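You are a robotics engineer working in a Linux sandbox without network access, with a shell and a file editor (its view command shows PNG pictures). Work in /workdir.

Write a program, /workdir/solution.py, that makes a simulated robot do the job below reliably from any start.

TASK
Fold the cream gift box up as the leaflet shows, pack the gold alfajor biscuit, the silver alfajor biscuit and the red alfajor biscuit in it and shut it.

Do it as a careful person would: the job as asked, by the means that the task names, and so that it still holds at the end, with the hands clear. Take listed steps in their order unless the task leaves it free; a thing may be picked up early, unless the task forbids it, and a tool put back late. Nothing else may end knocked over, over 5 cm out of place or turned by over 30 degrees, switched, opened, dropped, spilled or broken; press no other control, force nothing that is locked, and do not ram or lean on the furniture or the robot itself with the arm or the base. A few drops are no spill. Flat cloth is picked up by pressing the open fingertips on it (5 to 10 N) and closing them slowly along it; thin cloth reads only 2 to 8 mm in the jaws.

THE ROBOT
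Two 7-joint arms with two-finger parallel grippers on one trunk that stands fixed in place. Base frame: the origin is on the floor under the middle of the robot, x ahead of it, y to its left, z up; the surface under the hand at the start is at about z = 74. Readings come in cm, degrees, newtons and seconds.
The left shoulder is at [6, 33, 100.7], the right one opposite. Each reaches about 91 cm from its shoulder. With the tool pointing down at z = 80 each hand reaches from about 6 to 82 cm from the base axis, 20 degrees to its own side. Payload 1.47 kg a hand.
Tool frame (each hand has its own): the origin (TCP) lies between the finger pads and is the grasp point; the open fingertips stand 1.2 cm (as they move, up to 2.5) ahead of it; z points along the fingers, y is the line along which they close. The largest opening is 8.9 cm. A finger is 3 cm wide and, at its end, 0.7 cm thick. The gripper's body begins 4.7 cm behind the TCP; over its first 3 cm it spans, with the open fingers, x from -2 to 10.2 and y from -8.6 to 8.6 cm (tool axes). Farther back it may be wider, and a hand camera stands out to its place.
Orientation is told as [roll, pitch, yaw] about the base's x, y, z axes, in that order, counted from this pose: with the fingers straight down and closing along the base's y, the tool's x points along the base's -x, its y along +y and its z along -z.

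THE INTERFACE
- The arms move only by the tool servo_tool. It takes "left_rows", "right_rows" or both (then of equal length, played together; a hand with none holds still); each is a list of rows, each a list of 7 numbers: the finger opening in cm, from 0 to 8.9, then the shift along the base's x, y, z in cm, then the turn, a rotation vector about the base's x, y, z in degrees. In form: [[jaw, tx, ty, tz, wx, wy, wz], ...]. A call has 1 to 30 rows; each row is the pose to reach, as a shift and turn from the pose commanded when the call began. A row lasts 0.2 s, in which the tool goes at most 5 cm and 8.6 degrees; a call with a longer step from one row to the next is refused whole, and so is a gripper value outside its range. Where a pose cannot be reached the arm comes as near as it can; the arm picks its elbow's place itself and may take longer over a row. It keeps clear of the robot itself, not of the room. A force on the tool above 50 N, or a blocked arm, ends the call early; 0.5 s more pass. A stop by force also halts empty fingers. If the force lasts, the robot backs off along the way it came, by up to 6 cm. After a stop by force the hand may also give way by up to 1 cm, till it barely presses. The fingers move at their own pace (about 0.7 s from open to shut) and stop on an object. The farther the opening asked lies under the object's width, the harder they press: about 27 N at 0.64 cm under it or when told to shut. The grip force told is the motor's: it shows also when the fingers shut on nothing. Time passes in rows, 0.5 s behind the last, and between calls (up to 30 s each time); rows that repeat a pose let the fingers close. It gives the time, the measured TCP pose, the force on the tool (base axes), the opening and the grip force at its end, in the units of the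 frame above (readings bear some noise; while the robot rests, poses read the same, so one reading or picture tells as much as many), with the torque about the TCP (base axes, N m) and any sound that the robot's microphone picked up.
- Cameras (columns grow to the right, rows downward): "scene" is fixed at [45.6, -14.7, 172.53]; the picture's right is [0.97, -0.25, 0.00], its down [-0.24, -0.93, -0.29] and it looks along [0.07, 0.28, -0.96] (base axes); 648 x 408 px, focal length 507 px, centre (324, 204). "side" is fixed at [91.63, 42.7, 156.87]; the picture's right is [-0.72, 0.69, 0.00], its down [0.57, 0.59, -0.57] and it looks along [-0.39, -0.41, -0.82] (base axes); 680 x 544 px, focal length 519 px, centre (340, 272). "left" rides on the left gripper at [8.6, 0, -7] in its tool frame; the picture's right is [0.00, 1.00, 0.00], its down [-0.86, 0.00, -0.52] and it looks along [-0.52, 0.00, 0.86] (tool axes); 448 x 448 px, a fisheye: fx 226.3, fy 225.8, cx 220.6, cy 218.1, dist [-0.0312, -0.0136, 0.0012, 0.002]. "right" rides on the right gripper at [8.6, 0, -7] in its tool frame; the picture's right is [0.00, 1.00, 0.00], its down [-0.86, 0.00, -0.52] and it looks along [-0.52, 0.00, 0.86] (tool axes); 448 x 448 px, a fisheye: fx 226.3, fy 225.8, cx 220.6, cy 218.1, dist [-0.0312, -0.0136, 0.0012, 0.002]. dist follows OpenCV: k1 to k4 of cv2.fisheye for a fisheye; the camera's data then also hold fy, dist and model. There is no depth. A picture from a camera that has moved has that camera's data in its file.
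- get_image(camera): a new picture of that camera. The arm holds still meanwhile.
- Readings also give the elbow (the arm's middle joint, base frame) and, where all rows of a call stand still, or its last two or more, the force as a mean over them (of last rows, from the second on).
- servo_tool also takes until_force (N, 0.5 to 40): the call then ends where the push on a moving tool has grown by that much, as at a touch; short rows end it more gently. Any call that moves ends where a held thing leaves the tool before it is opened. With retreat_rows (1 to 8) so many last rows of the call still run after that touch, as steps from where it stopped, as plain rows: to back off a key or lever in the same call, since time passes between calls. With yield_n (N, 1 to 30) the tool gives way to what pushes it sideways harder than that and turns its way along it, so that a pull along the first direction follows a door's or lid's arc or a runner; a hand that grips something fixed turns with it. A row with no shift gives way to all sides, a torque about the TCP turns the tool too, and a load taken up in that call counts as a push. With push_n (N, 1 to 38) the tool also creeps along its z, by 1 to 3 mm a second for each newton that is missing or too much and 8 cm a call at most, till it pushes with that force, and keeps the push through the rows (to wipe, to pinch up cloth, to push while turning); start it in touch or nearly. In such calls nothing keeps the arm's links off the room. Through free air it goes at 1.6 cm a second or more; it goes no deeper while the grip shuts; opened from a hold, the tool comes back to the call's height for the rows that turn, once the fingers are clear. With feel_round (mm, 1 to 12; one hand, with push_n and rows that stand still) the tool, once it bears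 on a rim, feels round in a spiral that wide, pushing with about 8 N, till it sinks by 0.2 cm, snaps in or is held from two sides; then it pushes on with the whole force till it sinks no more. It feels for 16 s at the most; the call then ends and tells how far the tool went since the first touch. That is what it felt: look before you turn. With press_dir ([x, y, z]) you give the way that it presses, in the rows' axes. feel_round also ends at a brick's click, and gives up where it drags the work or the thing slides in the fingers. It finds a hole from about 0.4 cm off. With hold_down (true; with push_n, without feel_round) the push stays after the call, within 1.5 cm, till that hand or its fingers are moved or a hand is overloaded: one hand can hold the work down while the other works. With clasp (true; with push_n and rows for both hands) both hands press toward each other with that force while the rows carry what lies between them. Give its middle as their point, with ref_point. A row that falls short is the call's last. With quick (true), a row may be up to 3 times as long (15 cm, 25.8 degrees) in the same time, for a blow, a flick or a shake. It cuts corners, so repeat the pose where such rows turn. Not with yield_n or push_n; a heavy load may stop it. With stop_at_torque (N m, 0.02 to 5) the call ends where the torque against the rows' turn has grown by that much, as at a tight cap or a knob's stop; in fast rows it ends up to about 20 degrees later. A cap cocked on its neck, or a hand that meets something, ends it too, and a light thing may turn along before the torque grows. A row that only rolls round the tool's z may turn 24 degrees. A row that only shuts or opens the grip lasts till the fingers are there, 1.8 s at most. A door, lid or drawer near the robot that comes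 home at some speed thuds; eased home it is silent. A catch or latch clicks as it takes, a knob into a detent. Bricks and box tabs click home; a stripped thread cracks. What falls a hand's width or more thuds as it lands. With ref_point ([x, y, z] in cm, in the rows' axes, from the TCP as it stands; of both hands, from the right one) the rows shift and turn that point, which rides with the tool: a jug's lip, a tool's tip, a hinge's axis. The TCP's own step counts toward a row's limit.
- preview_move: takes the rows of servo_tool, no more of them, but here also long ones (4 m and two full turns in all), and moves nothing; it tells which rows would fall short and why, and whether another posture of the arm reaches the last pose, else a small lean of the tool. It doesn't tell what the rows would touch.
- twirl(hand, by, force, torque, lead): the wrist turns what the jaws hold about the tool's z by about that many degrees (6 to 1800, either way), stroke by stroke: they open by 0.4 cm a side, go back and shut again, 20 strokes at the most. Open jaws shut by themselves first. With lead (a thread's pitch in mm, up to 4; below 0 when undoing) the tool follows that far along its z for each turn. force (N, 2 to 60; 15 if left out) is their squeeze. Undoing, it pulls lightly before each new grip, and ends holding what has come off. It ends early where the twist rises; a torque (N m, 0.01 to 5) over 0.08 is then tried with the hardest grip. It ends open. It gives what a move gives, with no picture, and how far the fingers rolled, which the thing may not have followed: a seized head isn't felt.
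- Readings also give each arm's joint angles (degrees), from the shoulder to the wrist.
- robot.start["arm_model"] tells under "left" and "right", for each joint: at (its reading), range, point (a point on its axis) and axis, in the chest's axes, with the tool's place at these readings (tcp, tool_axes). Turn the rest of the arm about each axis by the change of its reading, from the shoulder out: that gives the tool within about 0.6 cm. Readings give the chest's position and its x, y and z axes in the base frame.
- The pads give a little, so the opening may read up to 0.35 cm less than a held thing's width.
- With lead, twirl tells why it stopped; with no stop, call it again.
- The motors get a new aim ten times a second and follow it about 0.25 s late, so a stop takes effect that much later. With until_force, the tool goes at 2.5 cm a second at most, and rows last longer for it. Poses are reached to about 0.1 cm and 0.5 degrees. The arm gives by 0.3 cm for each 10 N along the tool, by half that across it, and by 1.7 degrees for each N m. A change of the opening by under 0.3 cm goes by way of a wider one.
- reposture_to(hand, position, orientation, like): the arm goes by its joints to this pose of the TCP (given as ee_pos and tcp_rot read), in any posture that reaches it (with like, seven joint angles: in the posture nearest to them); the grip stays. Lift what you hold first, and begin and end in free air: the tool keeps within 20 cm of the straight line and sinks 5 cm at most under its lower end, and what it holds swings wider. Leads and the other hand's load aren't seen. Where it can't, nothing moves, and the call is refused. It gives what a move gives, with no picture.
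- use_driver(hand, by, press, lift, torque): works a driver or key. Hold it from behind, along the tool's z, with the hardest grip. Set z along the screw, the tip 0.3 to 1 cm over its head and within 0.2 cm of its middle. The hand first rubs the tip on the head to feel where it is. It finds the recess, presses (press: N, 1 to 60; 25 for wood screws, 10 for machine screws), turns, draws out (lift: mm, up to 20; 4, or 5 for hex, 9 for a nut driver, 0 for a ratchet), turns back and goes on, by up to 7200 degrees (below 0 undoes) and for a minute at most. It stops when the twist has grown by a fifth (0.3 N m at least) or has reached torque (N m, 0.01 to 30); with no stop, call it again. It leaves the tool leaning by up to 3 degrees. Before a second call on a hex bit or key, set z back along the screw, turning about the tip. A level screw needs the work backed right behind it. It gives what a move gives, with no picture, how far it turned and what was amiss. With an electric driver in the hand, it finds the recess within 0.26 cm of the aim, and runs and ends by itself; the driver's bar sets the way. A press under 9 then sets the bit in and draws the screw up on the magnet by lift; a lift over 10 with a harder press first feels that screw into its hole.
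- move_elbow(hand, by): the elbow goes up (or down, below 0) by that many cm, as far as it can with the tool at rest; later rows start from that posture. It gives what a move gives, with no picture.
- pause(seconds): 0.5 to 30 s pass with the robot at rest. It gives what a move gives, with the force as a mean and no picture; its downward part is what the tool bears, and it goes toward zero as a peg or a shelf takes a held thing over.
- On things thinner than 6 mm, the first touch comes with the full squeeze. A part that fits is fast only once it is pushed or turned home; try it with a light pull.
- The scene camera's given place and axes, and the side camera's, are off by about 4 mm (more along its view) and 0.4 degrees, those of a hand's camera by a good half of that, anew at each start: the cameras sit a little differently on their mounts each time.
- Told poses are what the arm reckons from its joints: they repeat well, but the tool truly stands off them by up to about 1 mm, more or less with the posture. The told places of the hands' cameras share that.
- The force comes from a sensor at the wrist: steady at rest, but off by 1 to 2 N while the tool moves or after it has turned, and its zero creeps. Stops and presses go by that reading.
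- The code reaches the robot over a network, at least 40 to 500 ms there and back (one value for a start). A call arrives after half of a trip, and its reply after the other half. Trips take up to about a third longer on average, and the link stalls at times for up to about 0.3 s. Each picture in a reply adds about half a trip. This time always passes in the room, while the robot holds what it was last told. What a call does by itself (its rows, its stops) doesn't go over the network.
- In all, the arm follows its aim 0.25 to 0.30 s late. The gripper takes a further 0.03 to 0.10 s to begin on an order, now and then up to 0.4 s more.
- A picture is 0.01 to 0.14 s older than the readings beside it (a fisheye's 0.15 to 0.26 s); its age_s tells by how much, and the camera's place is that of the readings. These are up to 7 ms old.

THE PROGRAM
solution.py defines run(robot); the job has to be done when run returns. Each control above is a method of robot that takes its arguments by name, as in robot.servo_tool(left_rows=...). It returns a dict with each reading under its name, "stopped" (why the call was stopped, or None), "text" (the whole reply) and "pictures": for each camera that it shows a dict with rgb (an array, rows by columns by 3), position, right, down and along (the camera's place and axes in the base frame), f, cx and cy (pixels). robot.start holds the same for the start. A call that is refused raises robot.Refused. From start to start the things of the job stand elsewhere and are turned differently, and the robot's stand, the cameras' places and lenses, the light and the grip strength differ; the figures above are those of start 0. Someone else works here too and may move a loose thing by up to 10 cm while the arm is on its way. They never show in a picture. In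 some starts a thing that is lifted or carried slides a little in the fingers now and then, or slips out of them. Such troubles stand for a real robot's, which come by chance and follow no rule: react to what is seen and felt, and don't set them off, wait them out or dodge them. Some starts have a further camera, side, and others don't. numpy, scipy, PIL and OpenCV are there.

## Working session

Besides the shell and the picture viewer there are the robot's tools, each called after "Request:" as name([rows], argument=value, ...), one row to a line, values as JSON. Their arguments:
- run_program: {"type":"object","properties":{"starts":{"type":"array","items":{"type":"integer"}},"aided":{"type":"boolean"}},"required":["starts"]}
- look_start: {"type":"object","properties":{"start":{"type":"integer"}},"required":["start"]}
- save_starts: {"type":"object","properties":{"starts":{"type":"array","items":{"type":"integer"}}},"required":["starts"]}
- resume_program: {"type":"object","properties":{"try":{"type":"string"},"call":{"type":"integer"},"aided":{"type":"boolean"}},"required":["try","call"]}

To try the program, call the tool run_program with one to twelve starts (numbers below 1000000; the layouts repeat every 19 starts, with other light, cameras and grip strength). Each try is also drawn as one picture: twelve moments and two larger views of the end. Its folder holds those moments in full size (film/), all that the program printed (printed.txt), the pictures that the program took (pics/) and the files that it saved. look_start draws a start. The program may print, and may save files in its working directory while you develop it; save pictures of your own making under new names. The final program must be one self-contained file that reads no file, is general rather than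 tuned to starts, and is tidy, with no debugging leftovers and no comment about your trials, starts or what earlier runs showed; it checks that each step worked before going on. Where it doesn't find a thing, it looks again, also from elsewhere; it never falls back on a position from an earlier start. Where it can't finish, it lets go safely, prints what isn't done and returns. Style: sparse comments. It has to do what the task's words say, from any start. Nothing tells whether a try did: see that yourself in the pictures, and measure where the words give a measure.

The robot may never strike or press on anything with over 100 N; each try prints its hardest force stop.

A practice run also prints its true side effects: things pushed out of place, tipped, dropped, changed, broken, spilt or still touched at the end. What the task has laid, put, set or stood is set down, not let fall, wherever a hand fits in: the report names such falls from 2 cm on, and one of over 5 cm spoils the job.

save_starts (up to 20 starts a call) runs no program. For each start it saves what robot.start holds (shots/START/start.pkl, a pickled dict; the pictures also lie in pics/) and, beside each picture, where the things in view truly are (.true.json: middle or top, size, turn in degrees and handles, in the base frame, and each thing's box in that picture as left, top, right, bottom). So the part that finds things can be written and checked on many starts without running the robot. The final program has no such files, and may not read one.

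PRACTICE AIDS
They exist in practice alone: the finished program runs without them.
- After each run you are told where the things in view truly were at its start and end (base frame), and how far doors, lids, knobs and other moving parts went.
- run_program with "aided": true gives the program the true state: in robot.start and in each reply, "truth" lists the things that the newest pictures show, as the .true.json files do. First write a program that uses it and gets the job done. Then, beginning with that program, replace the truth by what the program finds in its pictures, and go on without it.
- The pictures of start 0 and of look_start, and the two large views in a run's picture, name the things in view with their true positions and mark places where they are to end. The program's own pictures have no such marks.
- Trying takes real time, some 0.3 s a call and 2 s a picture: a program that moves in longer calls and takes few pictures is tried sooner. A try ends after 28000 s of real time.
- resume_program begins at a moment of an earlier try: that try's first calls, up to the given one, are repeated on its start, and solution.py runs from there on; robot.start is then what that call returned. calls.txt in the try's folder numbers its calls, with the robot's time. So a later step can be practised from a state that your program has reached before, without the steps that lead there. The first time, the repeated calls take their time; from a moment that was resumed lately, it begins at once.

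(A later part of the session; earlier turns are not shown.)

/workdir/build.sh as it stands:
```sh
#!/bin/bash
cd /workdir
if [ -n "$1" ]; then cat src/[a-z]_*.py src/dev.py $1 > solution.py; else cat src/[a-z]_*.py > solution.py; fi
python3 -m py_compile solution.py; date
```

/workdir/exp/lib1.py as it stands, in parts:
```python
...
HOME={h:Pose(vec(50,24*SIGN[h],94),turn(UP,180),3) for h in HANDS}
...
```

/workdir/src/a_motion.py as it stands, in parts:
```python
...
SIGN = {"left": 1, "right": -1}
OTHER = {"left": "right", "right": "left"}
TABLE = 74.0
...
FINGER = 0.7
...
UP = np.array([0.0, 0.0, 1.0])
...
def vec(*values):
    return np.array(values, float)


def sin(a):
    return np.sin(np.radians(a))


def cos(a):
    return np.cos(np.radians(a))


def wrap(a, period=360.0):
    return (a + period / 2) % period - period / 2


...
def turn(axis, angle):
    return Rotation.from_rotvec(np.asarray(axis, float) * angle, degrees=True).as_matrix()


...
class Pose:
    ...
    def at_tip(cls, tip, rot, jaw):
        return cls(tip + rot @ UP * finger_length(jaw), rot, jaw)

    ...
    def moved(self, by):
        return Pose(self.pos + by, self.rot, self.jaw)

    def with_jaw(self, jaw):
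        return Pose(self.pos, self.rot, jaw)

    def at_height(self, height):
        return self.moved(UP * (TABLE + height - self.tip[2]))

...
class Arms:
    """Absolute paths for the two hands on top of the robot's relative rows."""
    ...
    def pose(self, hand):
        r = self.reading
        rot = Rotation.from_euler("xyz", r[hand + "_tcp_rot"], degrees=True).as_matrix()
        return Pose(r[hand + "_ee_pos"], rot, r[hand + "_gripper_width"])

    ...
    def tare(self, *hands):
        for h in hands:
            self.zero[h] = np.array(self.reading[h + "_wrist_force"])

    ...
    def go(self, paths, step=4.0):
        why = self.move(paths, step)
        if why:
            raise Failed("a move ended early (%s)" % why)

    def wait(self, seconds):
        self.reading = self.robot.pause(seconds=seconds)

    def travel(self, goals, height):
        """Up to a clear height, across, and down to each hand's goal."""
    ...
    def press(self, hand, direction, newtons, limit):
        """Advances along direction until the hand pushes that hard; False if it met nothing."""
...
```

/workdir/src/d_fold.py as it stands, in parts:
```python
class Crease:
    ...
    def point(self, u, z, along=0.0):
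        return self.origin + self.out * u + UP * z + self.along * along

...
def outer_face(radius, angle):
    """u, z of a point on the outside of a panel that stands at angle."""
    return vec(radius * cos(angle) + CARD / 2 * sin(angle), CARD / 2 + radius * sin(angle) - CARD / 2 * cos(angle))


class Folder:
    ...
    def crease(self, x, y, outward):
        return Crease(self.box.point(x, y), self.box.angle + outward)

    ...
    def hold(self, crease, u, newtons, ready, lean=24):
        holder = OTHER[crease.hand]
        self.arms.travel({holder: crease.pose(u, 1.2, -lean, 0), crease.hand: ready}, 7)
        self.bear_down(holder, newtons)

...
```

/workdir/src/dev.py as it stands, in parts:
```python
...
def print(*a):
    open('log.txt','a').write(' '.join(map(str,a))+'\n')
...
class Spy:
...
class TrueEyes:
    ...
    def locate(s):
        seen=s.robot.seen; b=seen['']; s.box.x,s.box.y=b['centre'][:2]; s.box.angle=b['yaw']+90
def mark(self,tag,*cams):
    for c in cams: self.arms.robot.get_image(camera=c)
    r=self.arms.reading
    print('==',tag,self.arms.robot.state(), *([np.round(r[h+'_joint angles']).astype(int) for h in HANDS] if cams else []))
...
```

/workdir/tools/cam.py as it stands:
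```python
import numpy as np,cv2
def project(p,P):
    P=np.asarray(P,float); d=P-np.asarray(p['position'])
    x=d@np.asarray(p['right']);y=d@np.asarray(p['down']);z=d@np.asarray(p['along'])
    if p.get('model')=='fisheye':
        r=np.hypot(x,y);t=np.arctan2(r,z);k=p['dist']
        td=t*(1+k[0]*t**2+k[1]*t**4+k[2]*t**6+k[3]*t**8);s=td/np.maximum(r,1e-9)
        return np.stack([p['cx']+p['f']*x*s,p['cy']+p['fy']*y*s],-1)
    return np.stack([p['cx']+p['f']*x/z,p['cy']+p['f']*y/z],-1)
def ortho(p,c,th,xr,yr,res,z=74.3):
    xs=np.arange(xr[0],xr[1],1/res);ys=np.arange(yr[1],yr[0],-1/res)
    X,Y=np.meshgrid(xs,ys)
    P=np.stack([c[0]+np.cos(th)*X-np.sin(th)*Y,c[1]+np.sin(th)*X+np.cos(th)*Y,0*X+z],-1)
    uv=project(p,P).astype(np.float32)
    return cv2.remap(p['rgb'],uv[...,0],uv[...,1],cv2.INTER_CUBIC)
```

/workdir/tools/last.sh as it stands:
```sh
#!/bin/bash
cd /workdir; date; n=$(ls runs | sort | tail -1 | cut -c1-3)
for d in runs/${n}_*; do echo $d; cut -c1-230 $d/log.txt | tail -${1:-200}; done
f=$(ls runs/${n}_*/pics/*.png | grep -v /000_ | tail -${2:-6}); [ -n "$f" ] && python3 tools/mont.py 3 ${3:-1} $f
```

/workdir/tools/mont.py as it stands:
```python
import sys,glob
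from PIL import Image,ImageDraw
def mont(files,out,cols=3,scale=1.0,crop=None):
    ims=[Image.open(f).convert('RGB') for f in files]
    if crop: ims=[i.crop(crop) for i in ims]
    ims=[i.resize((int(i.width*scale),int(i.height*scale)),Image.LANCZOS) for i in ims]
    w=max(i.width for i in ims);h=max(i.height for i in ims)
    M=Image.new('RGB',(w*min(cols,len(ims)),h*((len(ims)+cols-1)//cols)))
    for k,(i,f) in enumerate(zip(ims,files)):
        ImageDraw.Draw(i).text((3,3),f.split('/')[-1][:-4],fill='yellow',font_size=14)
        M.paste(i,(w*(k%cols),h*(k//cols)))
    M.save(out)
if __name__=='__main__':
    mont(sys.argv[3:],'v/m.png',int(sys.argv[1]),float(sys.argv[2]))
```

View /workdir/start0/pics/000_scene.png

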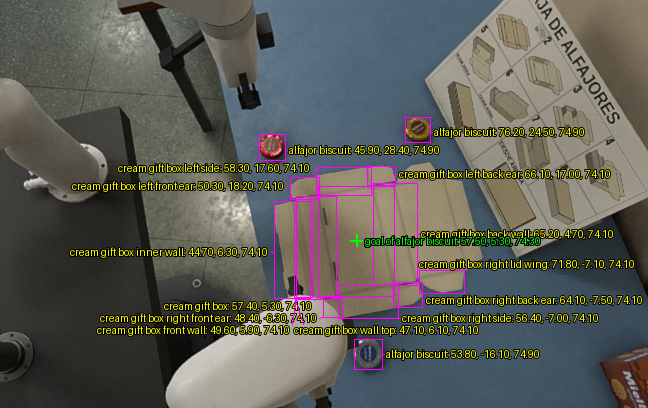

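```bash
cd /workdir && python3 tools/mont.py 2 1.3 runs/023_start0/pics/226_left.png runs/023_start0/pics/227_side.png; ls v; tail -3 runs/023_start0/calls.txt
```

```text
all0.png
all1.png
leaf.png
m.png
ortho.png
s0_scene.png
s0_side.png
179 482.5 s servo_tool
180 483.1 s get_image
181 483.9 s get_image
```

View /workdir/v/m.png

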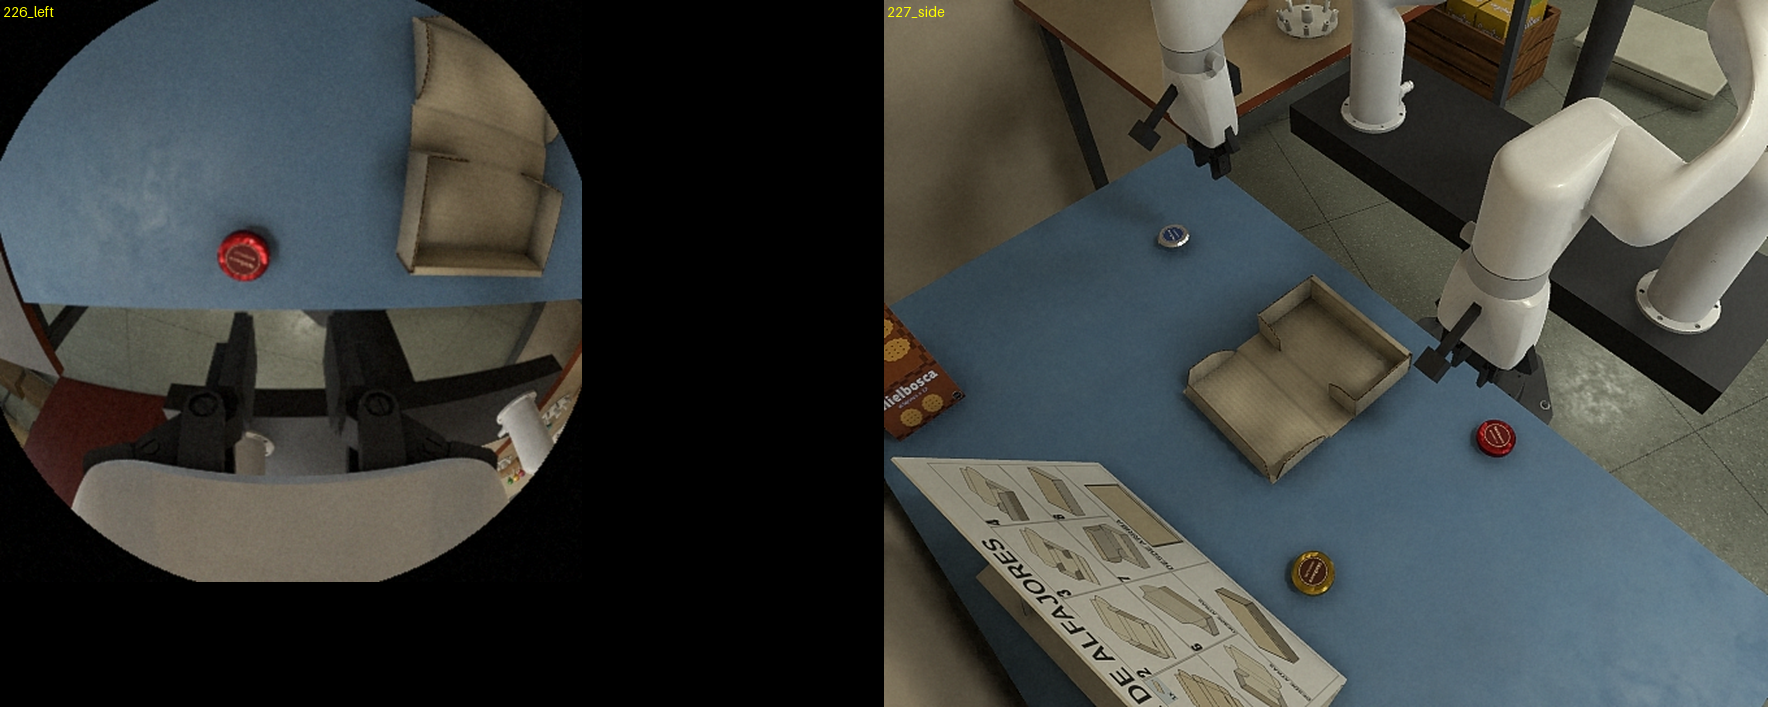

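View /workdir/v/leaf.png

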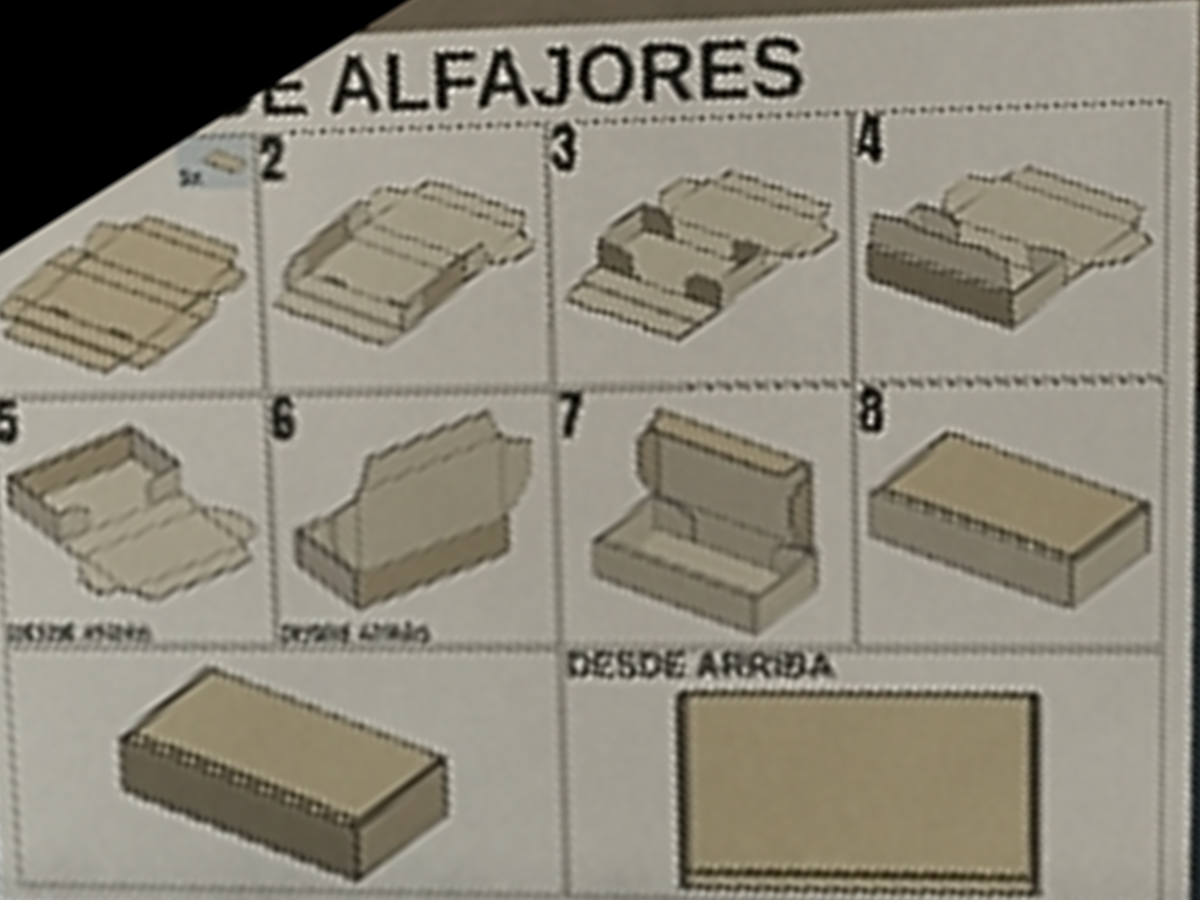

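```bash
cd /workdir
python3 - <<'E'
import json,cv2,numpy as np,sys
sys.path.insert(0,'tools')
from cam import project
p=json.load(open('runs/023_start0/pics/226_left.json')); print(p)
im=cv2.imread('runs/023_start0/pics/226_left.png')
q=dict(p); q.update(position=[8.6,0,-7],right=[0,1,0],down=[-.857,0,-.515],along=[-.515,0,.857],model='fisheye')
out=[]
for x in (1.5,0.6):
    Y,Z=np.meshgrid(np.arange(-8,8,1/40),np.arange(3.5,-6.5,-1/40))
    uv=project(q,np.stack([0*Y+x,Y,Z],-1)).astype(np.float32)
    o=cv2.remap(im,uv[...,0],uv[...,1],cv2.INTER_CUBIC); o=(255*(o/255.)**.55).astype(np.uint8)
    o[20::40,::4]=(0,255,255); o[::4,::40]=(0,255,255); out.append(o)
cv2.imwrite('v/m.png',np.hstack(out))
E
```

```text
{'position': [58.53, 24.1, 101.15], 'right': [-0.0012, -1.0, 0.0008], 'down': [-0.8541, 0.0015, 0.5201], 'along': [-0.5201, -0.0001, -0.8541], 'f': 226.3, 'cx': 220.6, 'cy': 218.1, 'fy': 225.8, 'dist': [-0.0312, -0.0136, 0.0012, 0.002], 'model': 'fisheye', 'age_s': 0.198}
```

View /workdir/v/m.png

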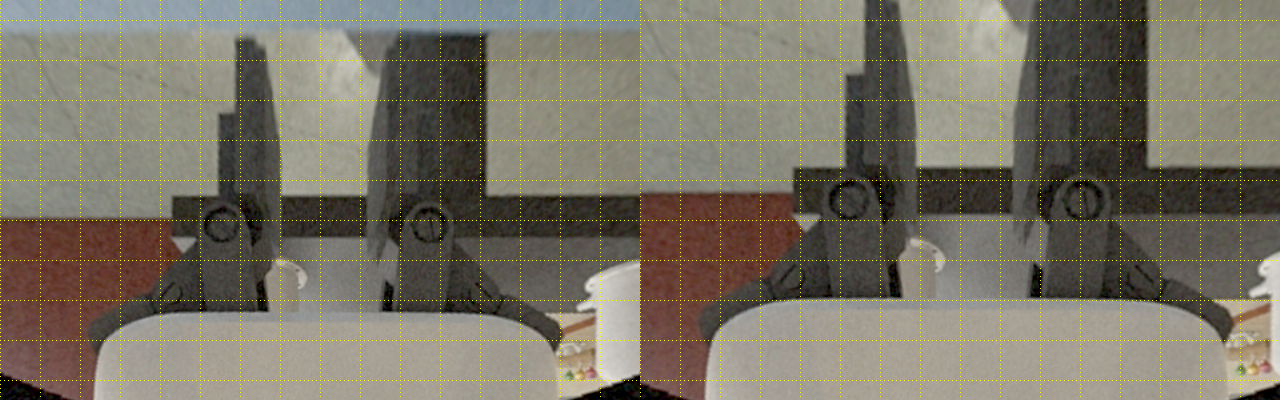

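```bash
cd /workdir && cat >> exp/lib1.py <<'E'
YAX=vec(0,1,0)
def tray_frame(hinge,angle,tilt): return hinge,turn(UP,angle)@turn(YAX,tilt)
def carry2(self,tilt,goal,by,tilt_to):
    arms,h,box=self.arms,'left',self.box
    o=box.point(5.65,0,.15); th=wrap(box.angle)
    def P(t,jaw,up=0):
        R=turn(UP,th+by*t)@turn(YAX,tilt+(tilt_to-tilt)*t)
        rot=R@turn(YAX,-.6*tilt)@turn(UP,180)
        return Pose.at_tip(o+(vec(*goal,o[2])-o)*t+R@vec(tilt/40-5.65,10.15,2.3)+rot@UP*up,rot,jaw)
    arms.travel({h:P(0,3.5,5),'right':HOME['right']},14)
    arms.go({h:[P(0,3.5),P(0,0),P(0,0)]},2)
    arms.go({h:[P(t,0) for t in np.linspace(0,1,20)]},1.5)
    arms.go({h:[P(1,2.5),P(1,2.5),P(1,2.5,5)]},2)
Folder.carry2=carry2
def back_wall(self):
    arms=self.arms; c=self.crease(5.65,0,180); h=c.hand
    def P(a,jaw,z=2.3): return c.pose(10.95*cos(a)-z*sin(a),.15+10.95*sin(a)+z*cos(a),-a,jaw)
    self.hold(c,-2.3,20,P(0,4,6),48)
    arms.go({h:[P(0,4),P(0,.6),P(0,.6)]},2)
    arms.go({h:[P(a,.6) for a in np.linspace(0,38,10)]},1.2); arms.wait(3)
    arms.go({h:[P(a,.6) for a in np.linspace(38,18,5)]+[P(18,4),P(18,4),P(18,4,6)]},1.5)
    def B(a,gap=0):
        u,z=outer_face(11.45,a)-1.5*vec(cos(max(a,60)),sin(max(a,60)))
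        return c.pose(u+gap,z,30,0,-FINGER)
    arms.travel({h:B(10,3)},9)
    arms.go({h:[B(a) for a in np.linspace(10,88,12)]},1.2); arms.wait(5); self.mark('up','side')
    arms.go({h:[B(a) for a in np.linspace(88,45,6)]+[B(45,3)]},1.5)
Folder.back_wall=back_wall
def pack(self,src,y):
    arms=self.arms; h='left' if src[1]>self.box.y else 'right'
    rot=turn(UP,180+90*SIGN[h]+wrap(self.box.angle))
    T=lambda p,z,j:Pose.at_tip(vec(p[0],p[1],TABLE+z),rot,j)
    dst=self.box.point(.3,y); gate=self.box.point(.3,15*SIGN[h])
    arms.travel({h:T(src,.35,8)},7)
    g=T(src,.35,5.2).with_jaw(4.4); arms.go({h:[g,g]})
    print('grip',arms.reading[h+'_grasp_force'],arms.reading[h+'_gripper_width'])
    H=lambda p,z:T(p,z,5.2).with_jaw(4.4)
    arms.go({h:[H(src,1.8),H(gate,1.8),H(gate,5.6),H(gate,5.6),H(dst,5.6),H(dst,5.6),H(dst,.7)]},2.5)
    arms.go({h:[T(dst,.7,5.2).with_jaw(6.2)]*2+[T(dst,7,6.2),T(self.box.point(0,22*SIGN[h]),12,6.2)]})
Folder.pack=pack
E
cat exp/lib1.py > exp/e17.py; cat >> exp/e17.py <<'E'
def run(robot):
    robot=Spy(robot); arms=Arms(robot); eyes=TrueEyes(robot); f=Folder(arms,eyes); box=eyes.box
    f.carry2(0,(56,2),90-wrap(box.angle),0)
    eyes.locate(); f.back_wall()
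    arms.travel(HOME,14); eyes.locate(); f.mark('tipped','side'); t=robot.seen['']['tilt']
    print(robot.seen[''])
    b=robot.seen['']['centre']; box.angle=90; box.x=b[0]; box.y=b[1]+5.65*cos(t)-5.65
    f.carry2(t,(58,2),-90,t); arms.travel(HOME,14)
    f.mark('turned','side'); t=robot.seen['']['tilt']
    b=robot.seen['']['centre']; box.angle=0; box.y=b[1]; box.x=b[0]+5.65*cos(t)-5.65
    f.carry2(t,(58,2),0,0); eyes.locate(); f.mark('down')
    f.pack((55,-32),-5.7); f.pack((45.9,28.4),0); f.pack((76.2,24.5),5.7)
    eyes.locate(); f.carry2(0,(56,4),90-wrap(box.angle),0)
    arms.travel(HOME,17); f.mark('end','side')
E
./build.sh exp/e17.py
```

```text
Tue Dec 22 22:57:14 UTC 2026
```

Request:
resume_program(try="023_start0", call=179, aided=true)

```text
start 0: the program ran to its end; ended at 644 s after 51 calls; force stops 0; side effects: none; picture: runs/024_start0/film.png
truly, at the start (base frame, cm): cream gift box middle [57.4, 5.3, 74.1], turned -94.0 degrees; alfajor biscuit middle [76.2, 24.5, 74.9], turned 19.0 degrees; cream gift box inside top [57.5, 5.3, 74.3], turned -94.0 degrees; alfajor biscuit middle [53.8, -16.1, 74.9], turned -102.0 degrees; alfajor biscuit middle [45.9, 28.4, 74.9], turned 66.0 degrees; cream gift box right front ear middle [48.4, -6.3, 74.1], turned to -0.0 degrees (shut 90.0, open 0.0); cream gift box left front ear middle [50.3, 18.2, 74.1], turned to -0.0 degrees (shut 90.0, open 0.0); cream gift box right side middle [56.4, -7.0, 74.1], turned to 0.0 degrees (shut 90.0, open 0.0); cream gift box left side middle [58.3, 17.6, 74.1], turned to 0.0 degrees (shut 90.0, open 0.0); cream gift box wall top middle [47.1, 6.1, 74.1], turned to -0.0 degrees (shut 90.0, open 0.0); cream gift box inner wall middle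 [44.7, 6.3, 74.1], turned to -0.0 degrees (shut 90.0, open 0.0); cream gift box front wall middle [49.6, 5.9, 74.1], turned to -0.0 degrees (shut 90.0, open 0.0); cream gift box right back ear middle [64.1, -7.5, 74.1], turned to 0.0 degrees (shut 90.0, open 0.0); cream gift box left back ear middle [66.1, 17.0, 74.1], turned to 0.0 degrees (shut 90.0, open 0.0); cream gift box back wall middle [65.2, 4.7, 74.1], turned to -0.0 degrees (shut 90.0, open 0.0); cream gift box right lid wing middle [71.8, -7.1, 74.1], turned to 0.0 degrees (shut 90.0, open 0.0)
truly, at the end (base frame, cm): cream gift box middle [56.1, -1.8, 74.1], turned 0.0 degrees; alfajor biscuit middle [50.4, -1.4, 75.2], turned 109.0 degrees; cream gift box inside top [56.1, -1.6, 74.3], turned 0.0 degrees; alfajor biscuit middle [61.9, -1.9, 75.2], turned -12.0 degrees; alfajor biscuit middle [56.2, -1.4, 75.2], turned 155.0 degrees; cream gift box lid flap middle [56.1, 13.5, 85.0], turned to 96.1 degrees (shut 90.0, open 0.0); cream gift box left lid wing middle [46.3, 10.2, 81.7], turned to 85.2 degrees (shut 90.0, open 0.0); cream gift box lid middle [56.1, 11.0, 80.4], turned to 0.4 degrees (shut 90.0, open 0.0); cream gift box wall top middle [56.1, -7.1, 78.5], turned to 89.8 degrees (shut 90.0, open 0.0); cream gift box right lid wing middle [65.9, 10.1, 81.7], turned to 86.0 degrees (shut 90.0, open 0.0); cream gift box front wall middle [56.1, -7.5, 76.3], turned to 89.3 degrees (shut 90.0, open 0.0); cream gift box inner wall middle [56.1, -6.7, 76.3], turned to 89.3 degrees (shut 90.0, open 0.0); cream gift box back wall middle [56.1, 5.5, 75.6], turned to 41.2 degrees (shut 90.0, open 0.0); cream gift box left back ear middle [48.4, 3.7, 76.3], turned to 87.1 degrees (shut 90.0, open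 0.0); cream gift box right front ear middle [63.5, -7.1, 76.3], turned to 89.5 degrees (shut 90.0, open 0.0); cream gift box left side middle [45.9, -1.7, 76.3], turned to 89.6 degrees (shut 90.0, open 0.0)
truly, parts that move: cream gift box right front ear turns from 90 (shut) to 0 (open) degrees: -0 at the start, -0 to 90 on the way, 89.5 at the end; cream gift box left front ear turns from 90 (shut) to 0 (open) degrees: -0 at the start, -0 to -0 on the way, -0 at the end; cream gift box right side turns from 90 (shut) to 0 (open) degrees: 0 at the start, 0 to 89.7 on the way, 89.3 at the end; cream gift box left side turns from 90 (shut) to 0 (open) degrees: 0 at the start, 0 to 89.7 on the way, 89.6 at the end; cream gift box wall top turns from 90 (shut) to 0 (open) degrees: -0 at the start, -0 to 93.7 on the way, 89.8 at the end; cream gift box inner wall turns from 90 (shut) to 0 (open) degrees: -0 at the start, -0 to 89.3 on the way, 89.3 at the end; cream gift box front wall turns from 90 (shut) to 0 (open) degrees: -0 at the start, -0 to 90.6 on the way, 89.3 at the end; cream gift box right back ear turns from 90 (shut) to 0 (open) degrees: 0 at the start, 0 to 89.1 on the way, 85.4 at the end
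```

```bash
cd /workdir && tools/last.sh 80 4 0.8
```

```text
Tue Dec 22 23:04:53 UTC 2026
runs/024_start0
1 484s __init__ Fr(-1 -0 -1) box[51.6, 2.4, 74.2] 0/0 FW=89 IW=87 LBE=88 LLW=85 LS=90 RBE=86 RFE=90 RLW=86 RS=90 WT=92
2 487s carry2 L(51.6 12.6 7.46 w3.5) Fl(1 0 0) R(50.0 -24.0 17.47 w3.0) Fr(-1 -0 -1)
3 490s carry2 L(51.6 12.6 2.41 w0.3) Fl(1 1 1) Fr(-1 -1 -1)
4 495s carry2 L(45.9 -3.6 2.37 w0.3) Fl(0 1 1) Fr(-1 -0 -1) box[56.1, -3.7, 74.2] 90/0
5 497s carry2 L(45.8 -3.6 7.48 w2.5) Fr(-1 -0 -1) box[56.1, -3.7, 74.1] 90/0
6 502s hold L(56.2 4.2 1.18 w0.0) Fl(1 1 0) R(56.1 -9.0 6.16 w4.0) Fr(-1 -1 -1) LF=96 RLW=86
7 504s bear_down L(56.2 4.2 0.70 w0.0) Fl(-10 4 36) Fr(-1 -0 -1) box[56.1, -3.7, 74.2] 90/0
8 506s press L(56.2 4.2 0.72 w0.0) Fl(2 -1 10) Fr(-1 -0 -1) box[56.1, -3.7, 74.1] 90/0
9 507s press L(56.2 4.2 0.71 w0.0) Fl(-6 2 27) Fr(-1 -0 -1)
10 508s press L(56.2 4.2 0.72 w0.0) Fl(-1 0 16) Fr(-1 -0 -0)
11 510s press L(56.2 4.2 0.71 w0.0) Fl(-4 2 24) Fr(-1 -0 -0)
12 511s press L(56.2 4.2 0.71 w0.0) Fl(-1 1 18) Fr(-1 -0 -1)
13 514s back_wall Fl(-1 0 18) R(56.0 -9.1 2.42 w1.0) Fr(-2 -3 -0) box[56.1, -3.7, 74.2] 90/0 IW=89
14 517s back_wall Fl(-2 1 18) R(56.0 -5.5 8.79 w1.0) Fr(-0 -4 1) box[56.2, -2.6, 77.8] 90/37 BW=34 FW=91 LBE=87 L=4
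15 521s wait Fl(-1 1 18) Fr(0 -4 0) FW=90 L=3
16 524s back_wall Fl(-1 1 18) R(56.1 -6.7 9.27 w4.0) Fr(-1 -1 -1) box[56.2, -3.6, 75.5] 90/13 BW=13 FW=89 WT=90
17 528s back_wall Fl(-1 1 18) R(56.1 -12.2 0.38 w0.0) Fr(-2 -0 -1)
18 534s back_wall Fl(-1 1 18) R(56.1 0.8 9.76 w0.0) Fr(-1 -1 -1) box[56.2, 1.8, 80.1] 90/88 BW=84 LBE=89 LS=90 L=4 RBE=89 RS=89
19 540s wait Fl(-1 1 18) Fr(-1 -1 -1)
== up  box[56.2, 1.8, 80.1] 90/88 BW=84 FW=89 IW=89 LBE=89 LS=90 L=4 LF=96 RBE=89 RFE=90 RS=89 WT=90 [ 42  41 -32 111  89  64 -49] [ 43  26 -19 107  52  46 -10]
21 544s back_wall Fl(-1 1 18) R(56.0 -9.1 6.54 w0.0) Fr(-2 0 -1) box[56.2, -2.2, 78.0] 90/43 BW=43 LBE=87 LLW=85 RBE=86 RLW=86
22 547s run L(50.0 24.0 17.48 w3.0) Fl(1 1 0) R(50.0 -24.0 17.48 w3.0) Fr(-1 -0 -1) LS=89
== tipped  box[56.2, -2.2, 78.0] 90/43 BW=43 FW=89 IW=89 LBE=87 LLW=85 LS=89 LF=96 RFE=90 RLW=86 WT=90 [ 64  -4 -51 124  -4  58  14] [ 40  -3 -28 124  -2  58  13]
{'name': 'cream gift box', 'centre': [56.2, -2.2, 78.0], 'size': [20.3, 11.3, 0.3], 'yaw': 0.0, 'tilt': 43, 'foot_top_z': [74.0, 82.0]}
24 553s carry2 L(46.0 1.7 9.73 w3.5) R(50.0 -24.0 17.49 w3.0) Fr(-1 -0 -1) RBE=86
25 555s carry2 L(46.0 0.2 4.87 w0.3) Fr(-1 -0 -1) LS=90
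26 560s carry2 L(56.2 12.2 4.88 w0.3) Fr(-1 -0 -1) box[53.8, 2.0, 78.0] -1/43 RBE=85
27 563s carry2 L(57.7 12.2 9.64 w2.5) Fr(-1 -0 -1) box[53.8, 2.0, 78.0] 0/43
28 566s run L(50.0 24.0 17.52 w3.0) R(50.0 -24.0 17.48 w3.0) Fr(-1 -0 -1) RLW=86 RS=89
== turned  box[53.8, 2.0, 78.0] 0/43 BW=43 FW=89 IW=89 LBE=87 LLW=85 LS=90 RBE=85 RFE=90 RLW=86 RS=89 WT=90 [ 50  -3 -38 124  -2  58  14] [ 39  -3 -28 124  -2  58  13]
30 569s carry2 L(57.6 12.1 9.71 w3.5) Fl(1 1 0) R(50.0 -24.0 17.50 w3.0) Fr(-2 -0 -1) LF=96
31 572s carry2 L(56.1 12.2 4.88 w0.3) Fr(-1 -0 -1)
32 578s carry2 L(53.4 12.2 2.49 w0.3) Fl(0 1 1) Fr(-1 -0 -1) box[52.4, 2.1, 74.3] 0/1 BW=42
33 580s carry2 L(51.2 12.1 6.97 w2.5) Fl(0 1 1) Fr(-1 -0 -1) box[52.4, 2.0, 74.1] 0/0 BW=41
== down  box[52.4, 2.0, 74.1] 0/0 BW=41 FW=89 IW=89 LBE=87 LLW=85 LS=90 LF=96 RBE=85 RFE=90 WT=90
34 584s pack Fl(0 1 1) R(54.9 -32.0 0.31 w8.0) Fr(-1 -0 -1)
35 586s pack Fl(0 1 1) R(54.9 -32.0 0.31 w4.9) Fr(-1 -0 -1)
grip 13.9 4.93
36 591s pack Fl(1 1 1) R(52.7 -3.7 0.66 w4.9) Fr(-1 -0 -1) RLW=86 RS=89
37 594s pack Fl(0 1 1) R(52.3 -20.0 11.99 w6.2) Fr(-1 0 -1) LLW=85
38 599s pack L(45.9 28.5 0.29 w8.0) Fr(-1 -0 -1) RBE=85
39 601s pack L(45.9 28.4 0.27 w4.9) Fr(-1 -0 -1)
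grip 13.9 4.88
40 606s pack L(52.7 2.0 0.64 w4.9) Fr(-1 -0 -1)
41 609s pack L(52.3 24.0 11.96 w6.2) Fr(-1 -0 -1) LLW=85
42 613s pack L(76.2 24.5 0.33 w8.0) Fr(-1 -0 -1)
43 615s pack L(76.2 24.5 0.30 w4.9) LF=96
grip 14.7 4.93
44 621s pack L(52.7 7.8 0.59 w4.9) Fr(-1 -0 -1) BW=41 FW=89 LS=90
45 624s pack L(52.3 24.0 11.98 w6.2) Fr(-1 -0 -1) RLW=86
46 628s carry2 L(52.4 12.2 7.47 w3.4) Fl(1 1 1) R(50.0 -24.1 17.49 w3.0) Fr(-1 -0 -1) LF=96
47 631s carry2 L(52.4 12.2 2.41 w0.3) Fl(1 1 0) Fr(-1 -0 -1) box[52.4, 2.0, 74.2] 0/0
48 636s carry2 L(45.9 -1.7 2.38 w0.3) Fr(-1 -0 -1) box[56.1, -1.8, 74.1] 90/0
49 638s carry2 L(45.8 -1.7 7.42 w2.5) Fr(-1 -0 -1)
50 643s run L(50.0 24.1 17.50 w3.0) Fl(1 1 1) R(50.0 -24.0 17.49 w3.0) Fr(-1 -0 -1) RLW=86
== end  box[56.1, -1.8, 74.1] 90/0 BW=41 FW=89 IW=89 LBE=87 LLW=85 LS=90 LF=96 RFE=90 RLW=86 WT=90 [ 97 -17 -80 124 -19  61  26] [ 46  -3 -35 124  -2  58  13]
```

View /workdir/v/m.png

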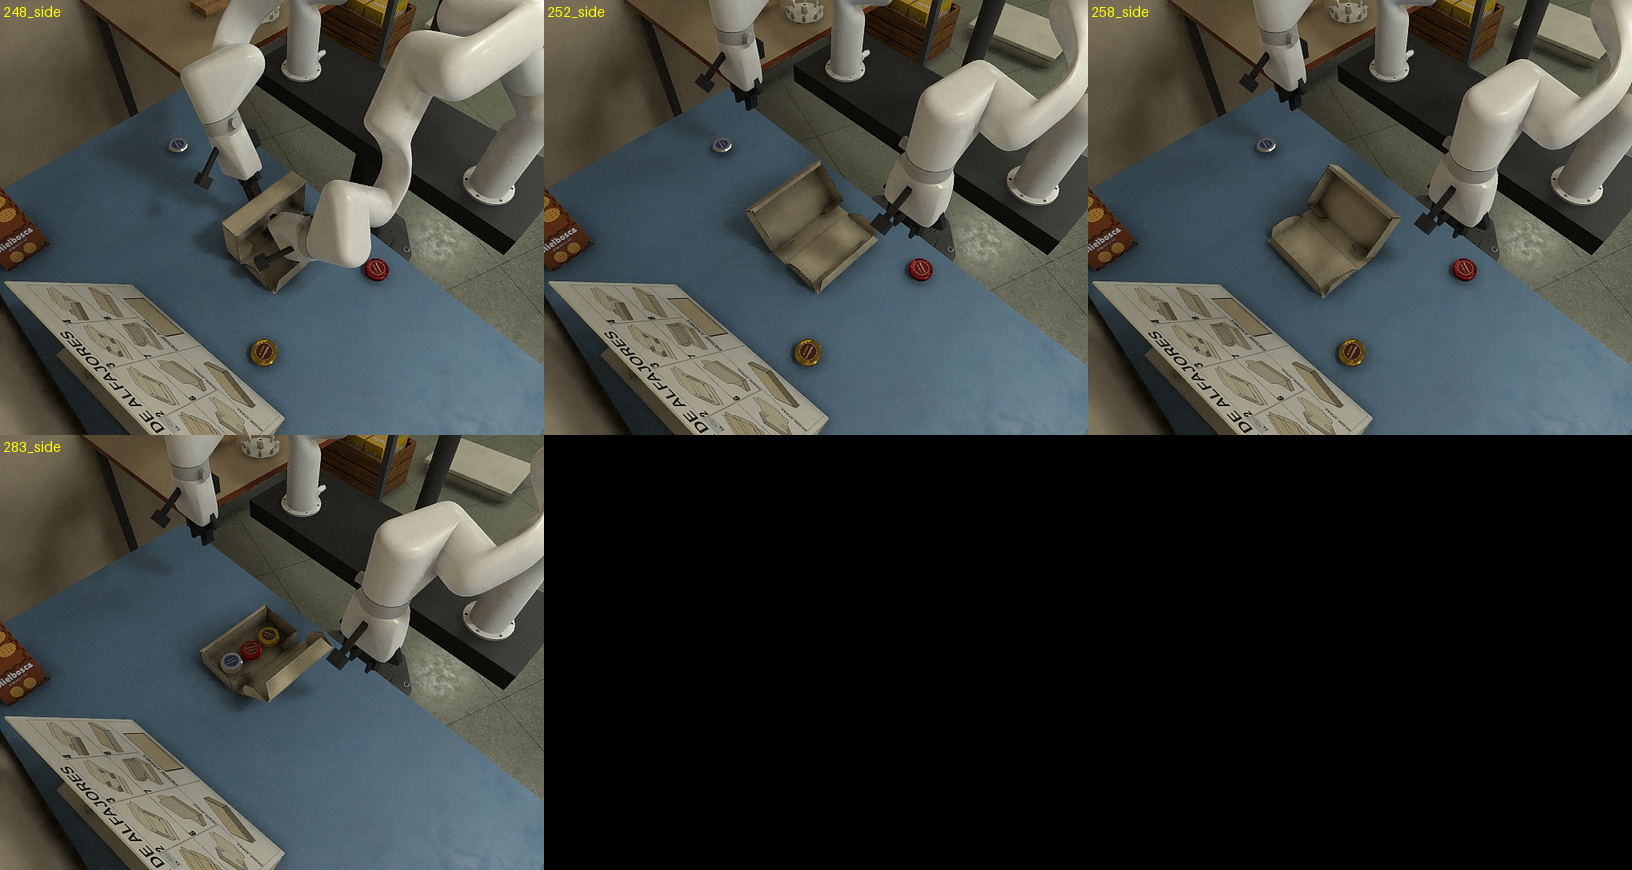

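```bash
cd /workdir; tail -2 runs/024_start0/calls.txt; cat >> exp/lib1.py <<'E'
def lid_pose(c,b,l,gap=0,r=8.7):
    d=lambda a:vec(cos(a),sin(a))
    u,z=vec(0,.15)+4.3*d(b)+r*d(b+l)+(.15+gap)*d(b+l-90)
    return c.pose(u,z,np.interp(b+l,[40,60,150,180],[50,30,30,0]),0,-FINGER)
E
cat exp/lib1.py > exp/e18.py; cat >> exp/e18.py <<'E'
def run(robot):
    robot=Spy(robot); arms=Arms(robot); eyes=TrueEyes(robot); f=Folder(arms,eyes); box=eyes.box
    c=f.crease(5.65,0,0); h=c.hand; g=OTHER[h]
    arms.travel({g:c.pose(-10.95,5.4,-35,0,-FINGER),h:lid_pose(c,35,0).moved(c.out*3)},15)
    arms.tare(g); arms.go({g:c.pose(-10.95,3.6,-35,0,-FINGER)},.4); arms.press(g,-UP,22,1.5)
    arms.go({h:[lid_pose(c,b,0) for b in range(35,91,5)]},1.2)
    arms.go({h:[lid_pose(c,90,l) for l in range(0,26,5)]},.8)
    arms.go({h:[lid_pose(c,90,l) for l in range(25,46,5)]},.8); arms.wait(3)
    arms.go({g:[c.pose(-10.95,5.4,-35,0,-FINGER),c.pose(-19,6,-35,0,-FINGER)]},1); f.mark('half','right')
    for b,l in ((85,58),(80,70),(80,78),(82,82),(86,85),(90,88),(91,91),(91,95)):
        arms.go({h:lid_pose(c,b,l)},.5)
        if l in(78,85): f.mark((b,l),'right')
    arms.wait(6); f.mark('pressed','right')
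    arms.go({h:arms.aim[h].at_height(6)},.5)
    arms.travel({h:HOME[h]},17); arms.wait(5); f.mark('end','right','side')
E
./build.sh exp/e18.py
```

```text
229 643.4 s servo_tool
230 644.0 s get_image
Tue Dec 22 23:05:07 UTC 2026
```

Request:
resume_program(try="024_start0", call=229, aided=true)

```text
start 0: the program ran to its end; ended at 706 s after 27 calls; force stops 0; side effects: none; picture: runs/025_start0/film.png
truly, at the start (base frame, cm): cream gift box middle [57.4, 5.3, 74.1], turned -94.0 degrees; alfajor biscuit middle [76.2, 24.5, 74.9], turned 19.0 degrees; cream gift box inside top [57.5, 5.3, 74.3], turned -94.0 degrees; alfajor biscuit middle [53.8, -16.1, 74.9], turned -102.0 degrees; alfajor biscuit middle [45.9, 28.4, 74.9], turned 66.0 degrees; cream gift box right front ear middle [48.4, -6.3, 74.1], turned to -0.0 degrees (shut 90.0, open 0.0); cream gift box left front ear middle [50.3, 18.2, 74.1], turned to -0.0 degrees (shut 90.0, open 0.0); cream gift box right side middle [56.4, -7.0, 74.1], turned to 0.0 degrees (shut 90.0, open 0.0); cream gift box left side middle [58.3, 17.6, 74.1], turned to 0.0 degrees (shut 90.0, open 0.0); cream gift box wall top middle [47.1, 6.1, 74.1], turned to -0.0 degrees (shut 90.0, open 0.0); cream gift box inner wall middle [44.7, 6.3, 74.1], turned to -0.0 degrees (shut 90.0, open 0.0); cream gift box front wall middle [49.6, 5.9, 74.1], turned to -0.0 degrees (shut 90.0, open 0.0); cream gift box right back ear middle [64.1, -7.5, 74.1], turned to 0.0 degrees (shut 90.0, open 0.0); cream gift box left back ear middle [66.1, 17.0, 74.1], turned to 0.0 degrees (shut 90.0, open 0.0); cream gift box back wall middle [65.2, 4.7, 74.1], turned to -0.0 degrees (shut 90.0, open 0.0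); cream gift box right lid wing middle [71.8, -7.1, 74.1], turned to 0.0 degrees (shut 90.0, open 0.0)
truly, at the end (base frame, cm): cream gift box middle [56.2, -5.7, 74.1], turned 1.0 degrees; alfajor biscuit middle [50.5, -5.3, 75.2], turned 110.0 degrees; cream gift box inside top [56.2, -5.5, 74.3], turned 1.0 degrees; alfajor biscuit middle [62.0, -5.7, 75.2], turned -12.0 degrees; alfajor biscuit middle [56.3, -5.3, 75.2], turned 155.0 degrees; cream gift box wall top middle [56.3, -11.1, 78.4], turned to 95.0 degrees (shut 90.0, open 0.0); cream gift box front wall middle [56.3, -11.4, 76.3], turned to 89.3 degrees (shut 90.0, open 0.0); cream gift box inner wall middle [56.3, -10.7, 76.3], turned to 84.0 degrees (shut 90.0, open 0.0); cream gift box left side middle [46.1, -5.8, 76.3], turned to 89.7 degrees (shut 90.0, open 0.0); cream gift box right side middle [66.4, -5.6, 76.3], turned to 89.7 degrees (shut 90.0, open 0.0); cream gift box lid flap middle [56.1, 0.8, 87.6], turned to 93.2 degrees (shut 90.0, open 0.0); cream gift box left back ear middle [48.4, -0.4, 76.3], turned to 87.9 degrees (shut 90.0, open 0.0); cream gift box back wall middle [56.1, 1.3, 75.8], turned to 50.4 degrees (shut 90.0, open 0.0); cream gift box lid middle [56.1, 2.6, 82.6], turned to 40.6 degrees (shut 90.0, open 0.0); cream gift box right back ear middle [63.9, -0.2, 76.3], turned to 86.5 degrees (shut 90.0, open 0.0); cream gift box left lid wing middle [46.3, 1.0, 82.8], turned to 85.3 degrees (shut 90.0, open 0.0)
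truly, parts that move: cream gift box right front ear turns from 90 (shut) to 0 (open) degrees: -0 at the start, -0 to -0 on the way, -0 at the end; cream gift box left front ear turns from 90 (shut) to 0 (open) degrees: -0 at the start, -0 to -0 on the way, -0 at the end; cream gift box right side turns from 90 (shut) to 0 (open) degrees: 0 at the start, 0 to 89.7 on the way, 89.7 at the end; cream gift box left side turns from 90 (shut) to 0 (open) degrees: 0 at the start, 0 to 89.7 on the way, 89.7 at the end; cream gift box wall top turns from 90 (shut) to 0 (open) degrees: -0 at the start, -0 to 95 on the way, 95 at the end; cream gift box inner wall turns from 90 (shut) to 0 (open) degrees: -0 at the start, -0 to 89.3 on the way, 84 at the end; cream gift box front wall turns from 90 (shut) to 0 (open) degrees: -0 at the start, -0 to 90.6 on the way, 89.3 at the end; cream gift box right back ear turns from 90 (shut) to 0 (open) degrees: 0 at the start, 0 to 90.1 on the way, 86.5 at the end
```

```bash
cd /workdir && tools/last.sh 80 6 1
```

```text
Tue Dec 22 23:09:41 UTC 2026
runs/025_start0
1 645s __init__ Fl(1 1 0) Fr(-1 -1 -1) box[56.1, -1.8, 74.1] 90/0 BW=41 FW=89 IW=89 LBE=87 LLW=85 LS=90 LF=96 RBE=85 RLW=86 WT=90
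2 649s run L(56.1 17.9 6.92 w0.0) R(56.1 -6.6 5.77 w0.0) Fr(-2 0 -1) RS=89
3 651s run R(56.2 -6.4 4.73 w0.0) Fr(-6 -1 11) box[56.2, -1.7, 74.1] 90/0 FW=90 LBE=87
4 652s press R(56.3 -6.3 4.62 w0.0) Fr(-10 -1 24) FW=91 IW=88 WT=91
5 657s run L(56.1 4.6 12.83 w0.0) Fl(1 2 0) Fr(-9 -0 24) box[56.3, -1.7, 74.2] 90/0 BW=87 IW=87 L=6 RBE=89 RS=90 WT=92
6 659s run L(56.1 1.0 12.09 w0.0) Fl(1 3 1) Fr(-8 -0 23) BW=91 LBE=90 L=23
7 661s run L(56.1 -1.6 10.40 w0.0) Fl(1 2 1) Fr(-8 -0 23) L=44
8 665s wait Fl(1 2 1) Fr(-7 -0 22)
9 669s run Fl(0 2 2) R(56.1 -14.5 6.44 w0.0) Fr(-2 0 -1) box[56.3, -1.9, 74.1] 90/0 FW=89 IW=86 L=43 RBE=90 WT=93
== half  box[56.3, -1.9, 74.1] 90/0 BW=91 FW=89 IW=86 LBE=90 LLW=85 LS=90 L=43 LF=96 RBE=90 RLW=86 WT=93 [ 153  -43 -119  110  -16   34   35] [ 35  25 -30 117  62  56 -36]
11 671s run L(56.1 -2.1 9.43 w0.0) Fl(1 2 2) Fr(-2 0 -1) box[56.3, -2.0, 74.1] 90/0 LLW=86 L=50
12 673s run L(56.1 -2.4 8.53 w0.0) Fl(1 1 3) Fr(-2 0 -1) LLW=87 L=56 RLW=87
13 675s run L(56.1 -2.8 7.56 w0.0) Fl(0 1 2) Fr(-2 0 -1) box[56.2, -2.4, 74.1] 90/0 L=64
== (80, 78)  box[56.2, -2.4, 74.1] 90/0 BW=91 FW=89 IW=86 LBE=90 LLW=87 LS=90 L=64 LF=96 RBE=90 RLW=87 WT=93 [ 164  -43 -127  104  -21   38   42] [ 35  25 -30 117  62  56 -36]
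15 677s run L(56.1 -3.3 6.80 w0.0) Fl(1 1 2) Fr(-2 0 -1) box[56.2, -2.7, 74.1] 90/0 L=70
16 678s run L(56.4 -3.8 6.74 w0.0) Fl(-1 6 15) Fr(-2 0 -1) box[56.4, -3.2, 74.1] 90/0 L=71
== (86, 85)  box[56.4, -3.2, 74.1] 90/0 BW=91 FW=89 IW=86 LBE=90 LLW=87 LS=90 L=71 LF=96 RBE=90 RLW=87 WT=93 [ 175  -46 -131   93  -33   52   53] [ 35  25 -30 117  62  56 -36]
18 681s run L(56.5 -4.2 6.74 w0.0) Fl(-3 10 28) Fr(-2 0 -1) box[56.5, -3.7, 74.1] 90/0
19 682s run L(56.6 -4.3 6.71 w0.0) Fl(-2 11 36) Fr(-2 0 -1) box[56.6, -3.9, 74.1] 90/0 IW=85 WT=94
20 684s run L(56.6 -4.3 6.69 w0.0) Fl(-5 14 46) Fr(-2 0 -1) IW=84 WT=95
21 691s wait Fl(-4 12 45) Fr(-2 0 -1) box[56.6, -4.0, 74.1] 90/0
== pressed  box[56.6, -4.0, 74.1] 90/0 BW=91 FW=89 IW=84 LBE=90 LLW=87 LS=90 L=71 LF=96 RBE=90 RLW=87 WT=95 [ 175  -59 -116   82  -54   71   64] [ 35  25 -30 117  62  56 -36]
23 694s run L(56.6 -4.3 6.73 w0.0) Fl(5 1 12) Fr(-2 0 -1) BW=89 LBE=89 L=73 LF=94 RBE=89
24 698s run L(50.0 23.9 17.49 w3.0) Fr(-2 0 -1) box[56.2, -5.7, 74.1] 91/0 BW=50 LBE=88 LLW=85 L=41 LF=93 RBE=86 RS=90
25 704s wait Fr(-2 0 -1)
== end  box[56.2, -5.7, 74.1] 91/0 BW=50 FW=89 IW=84 LBE=88 LLW=85 LS=90 L=41 LF=93 RBE=86 RS=90 WT=95 [107 -45 -80 121 -46  75  47] [ 35  25 -30 117  62  56 -36]
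```

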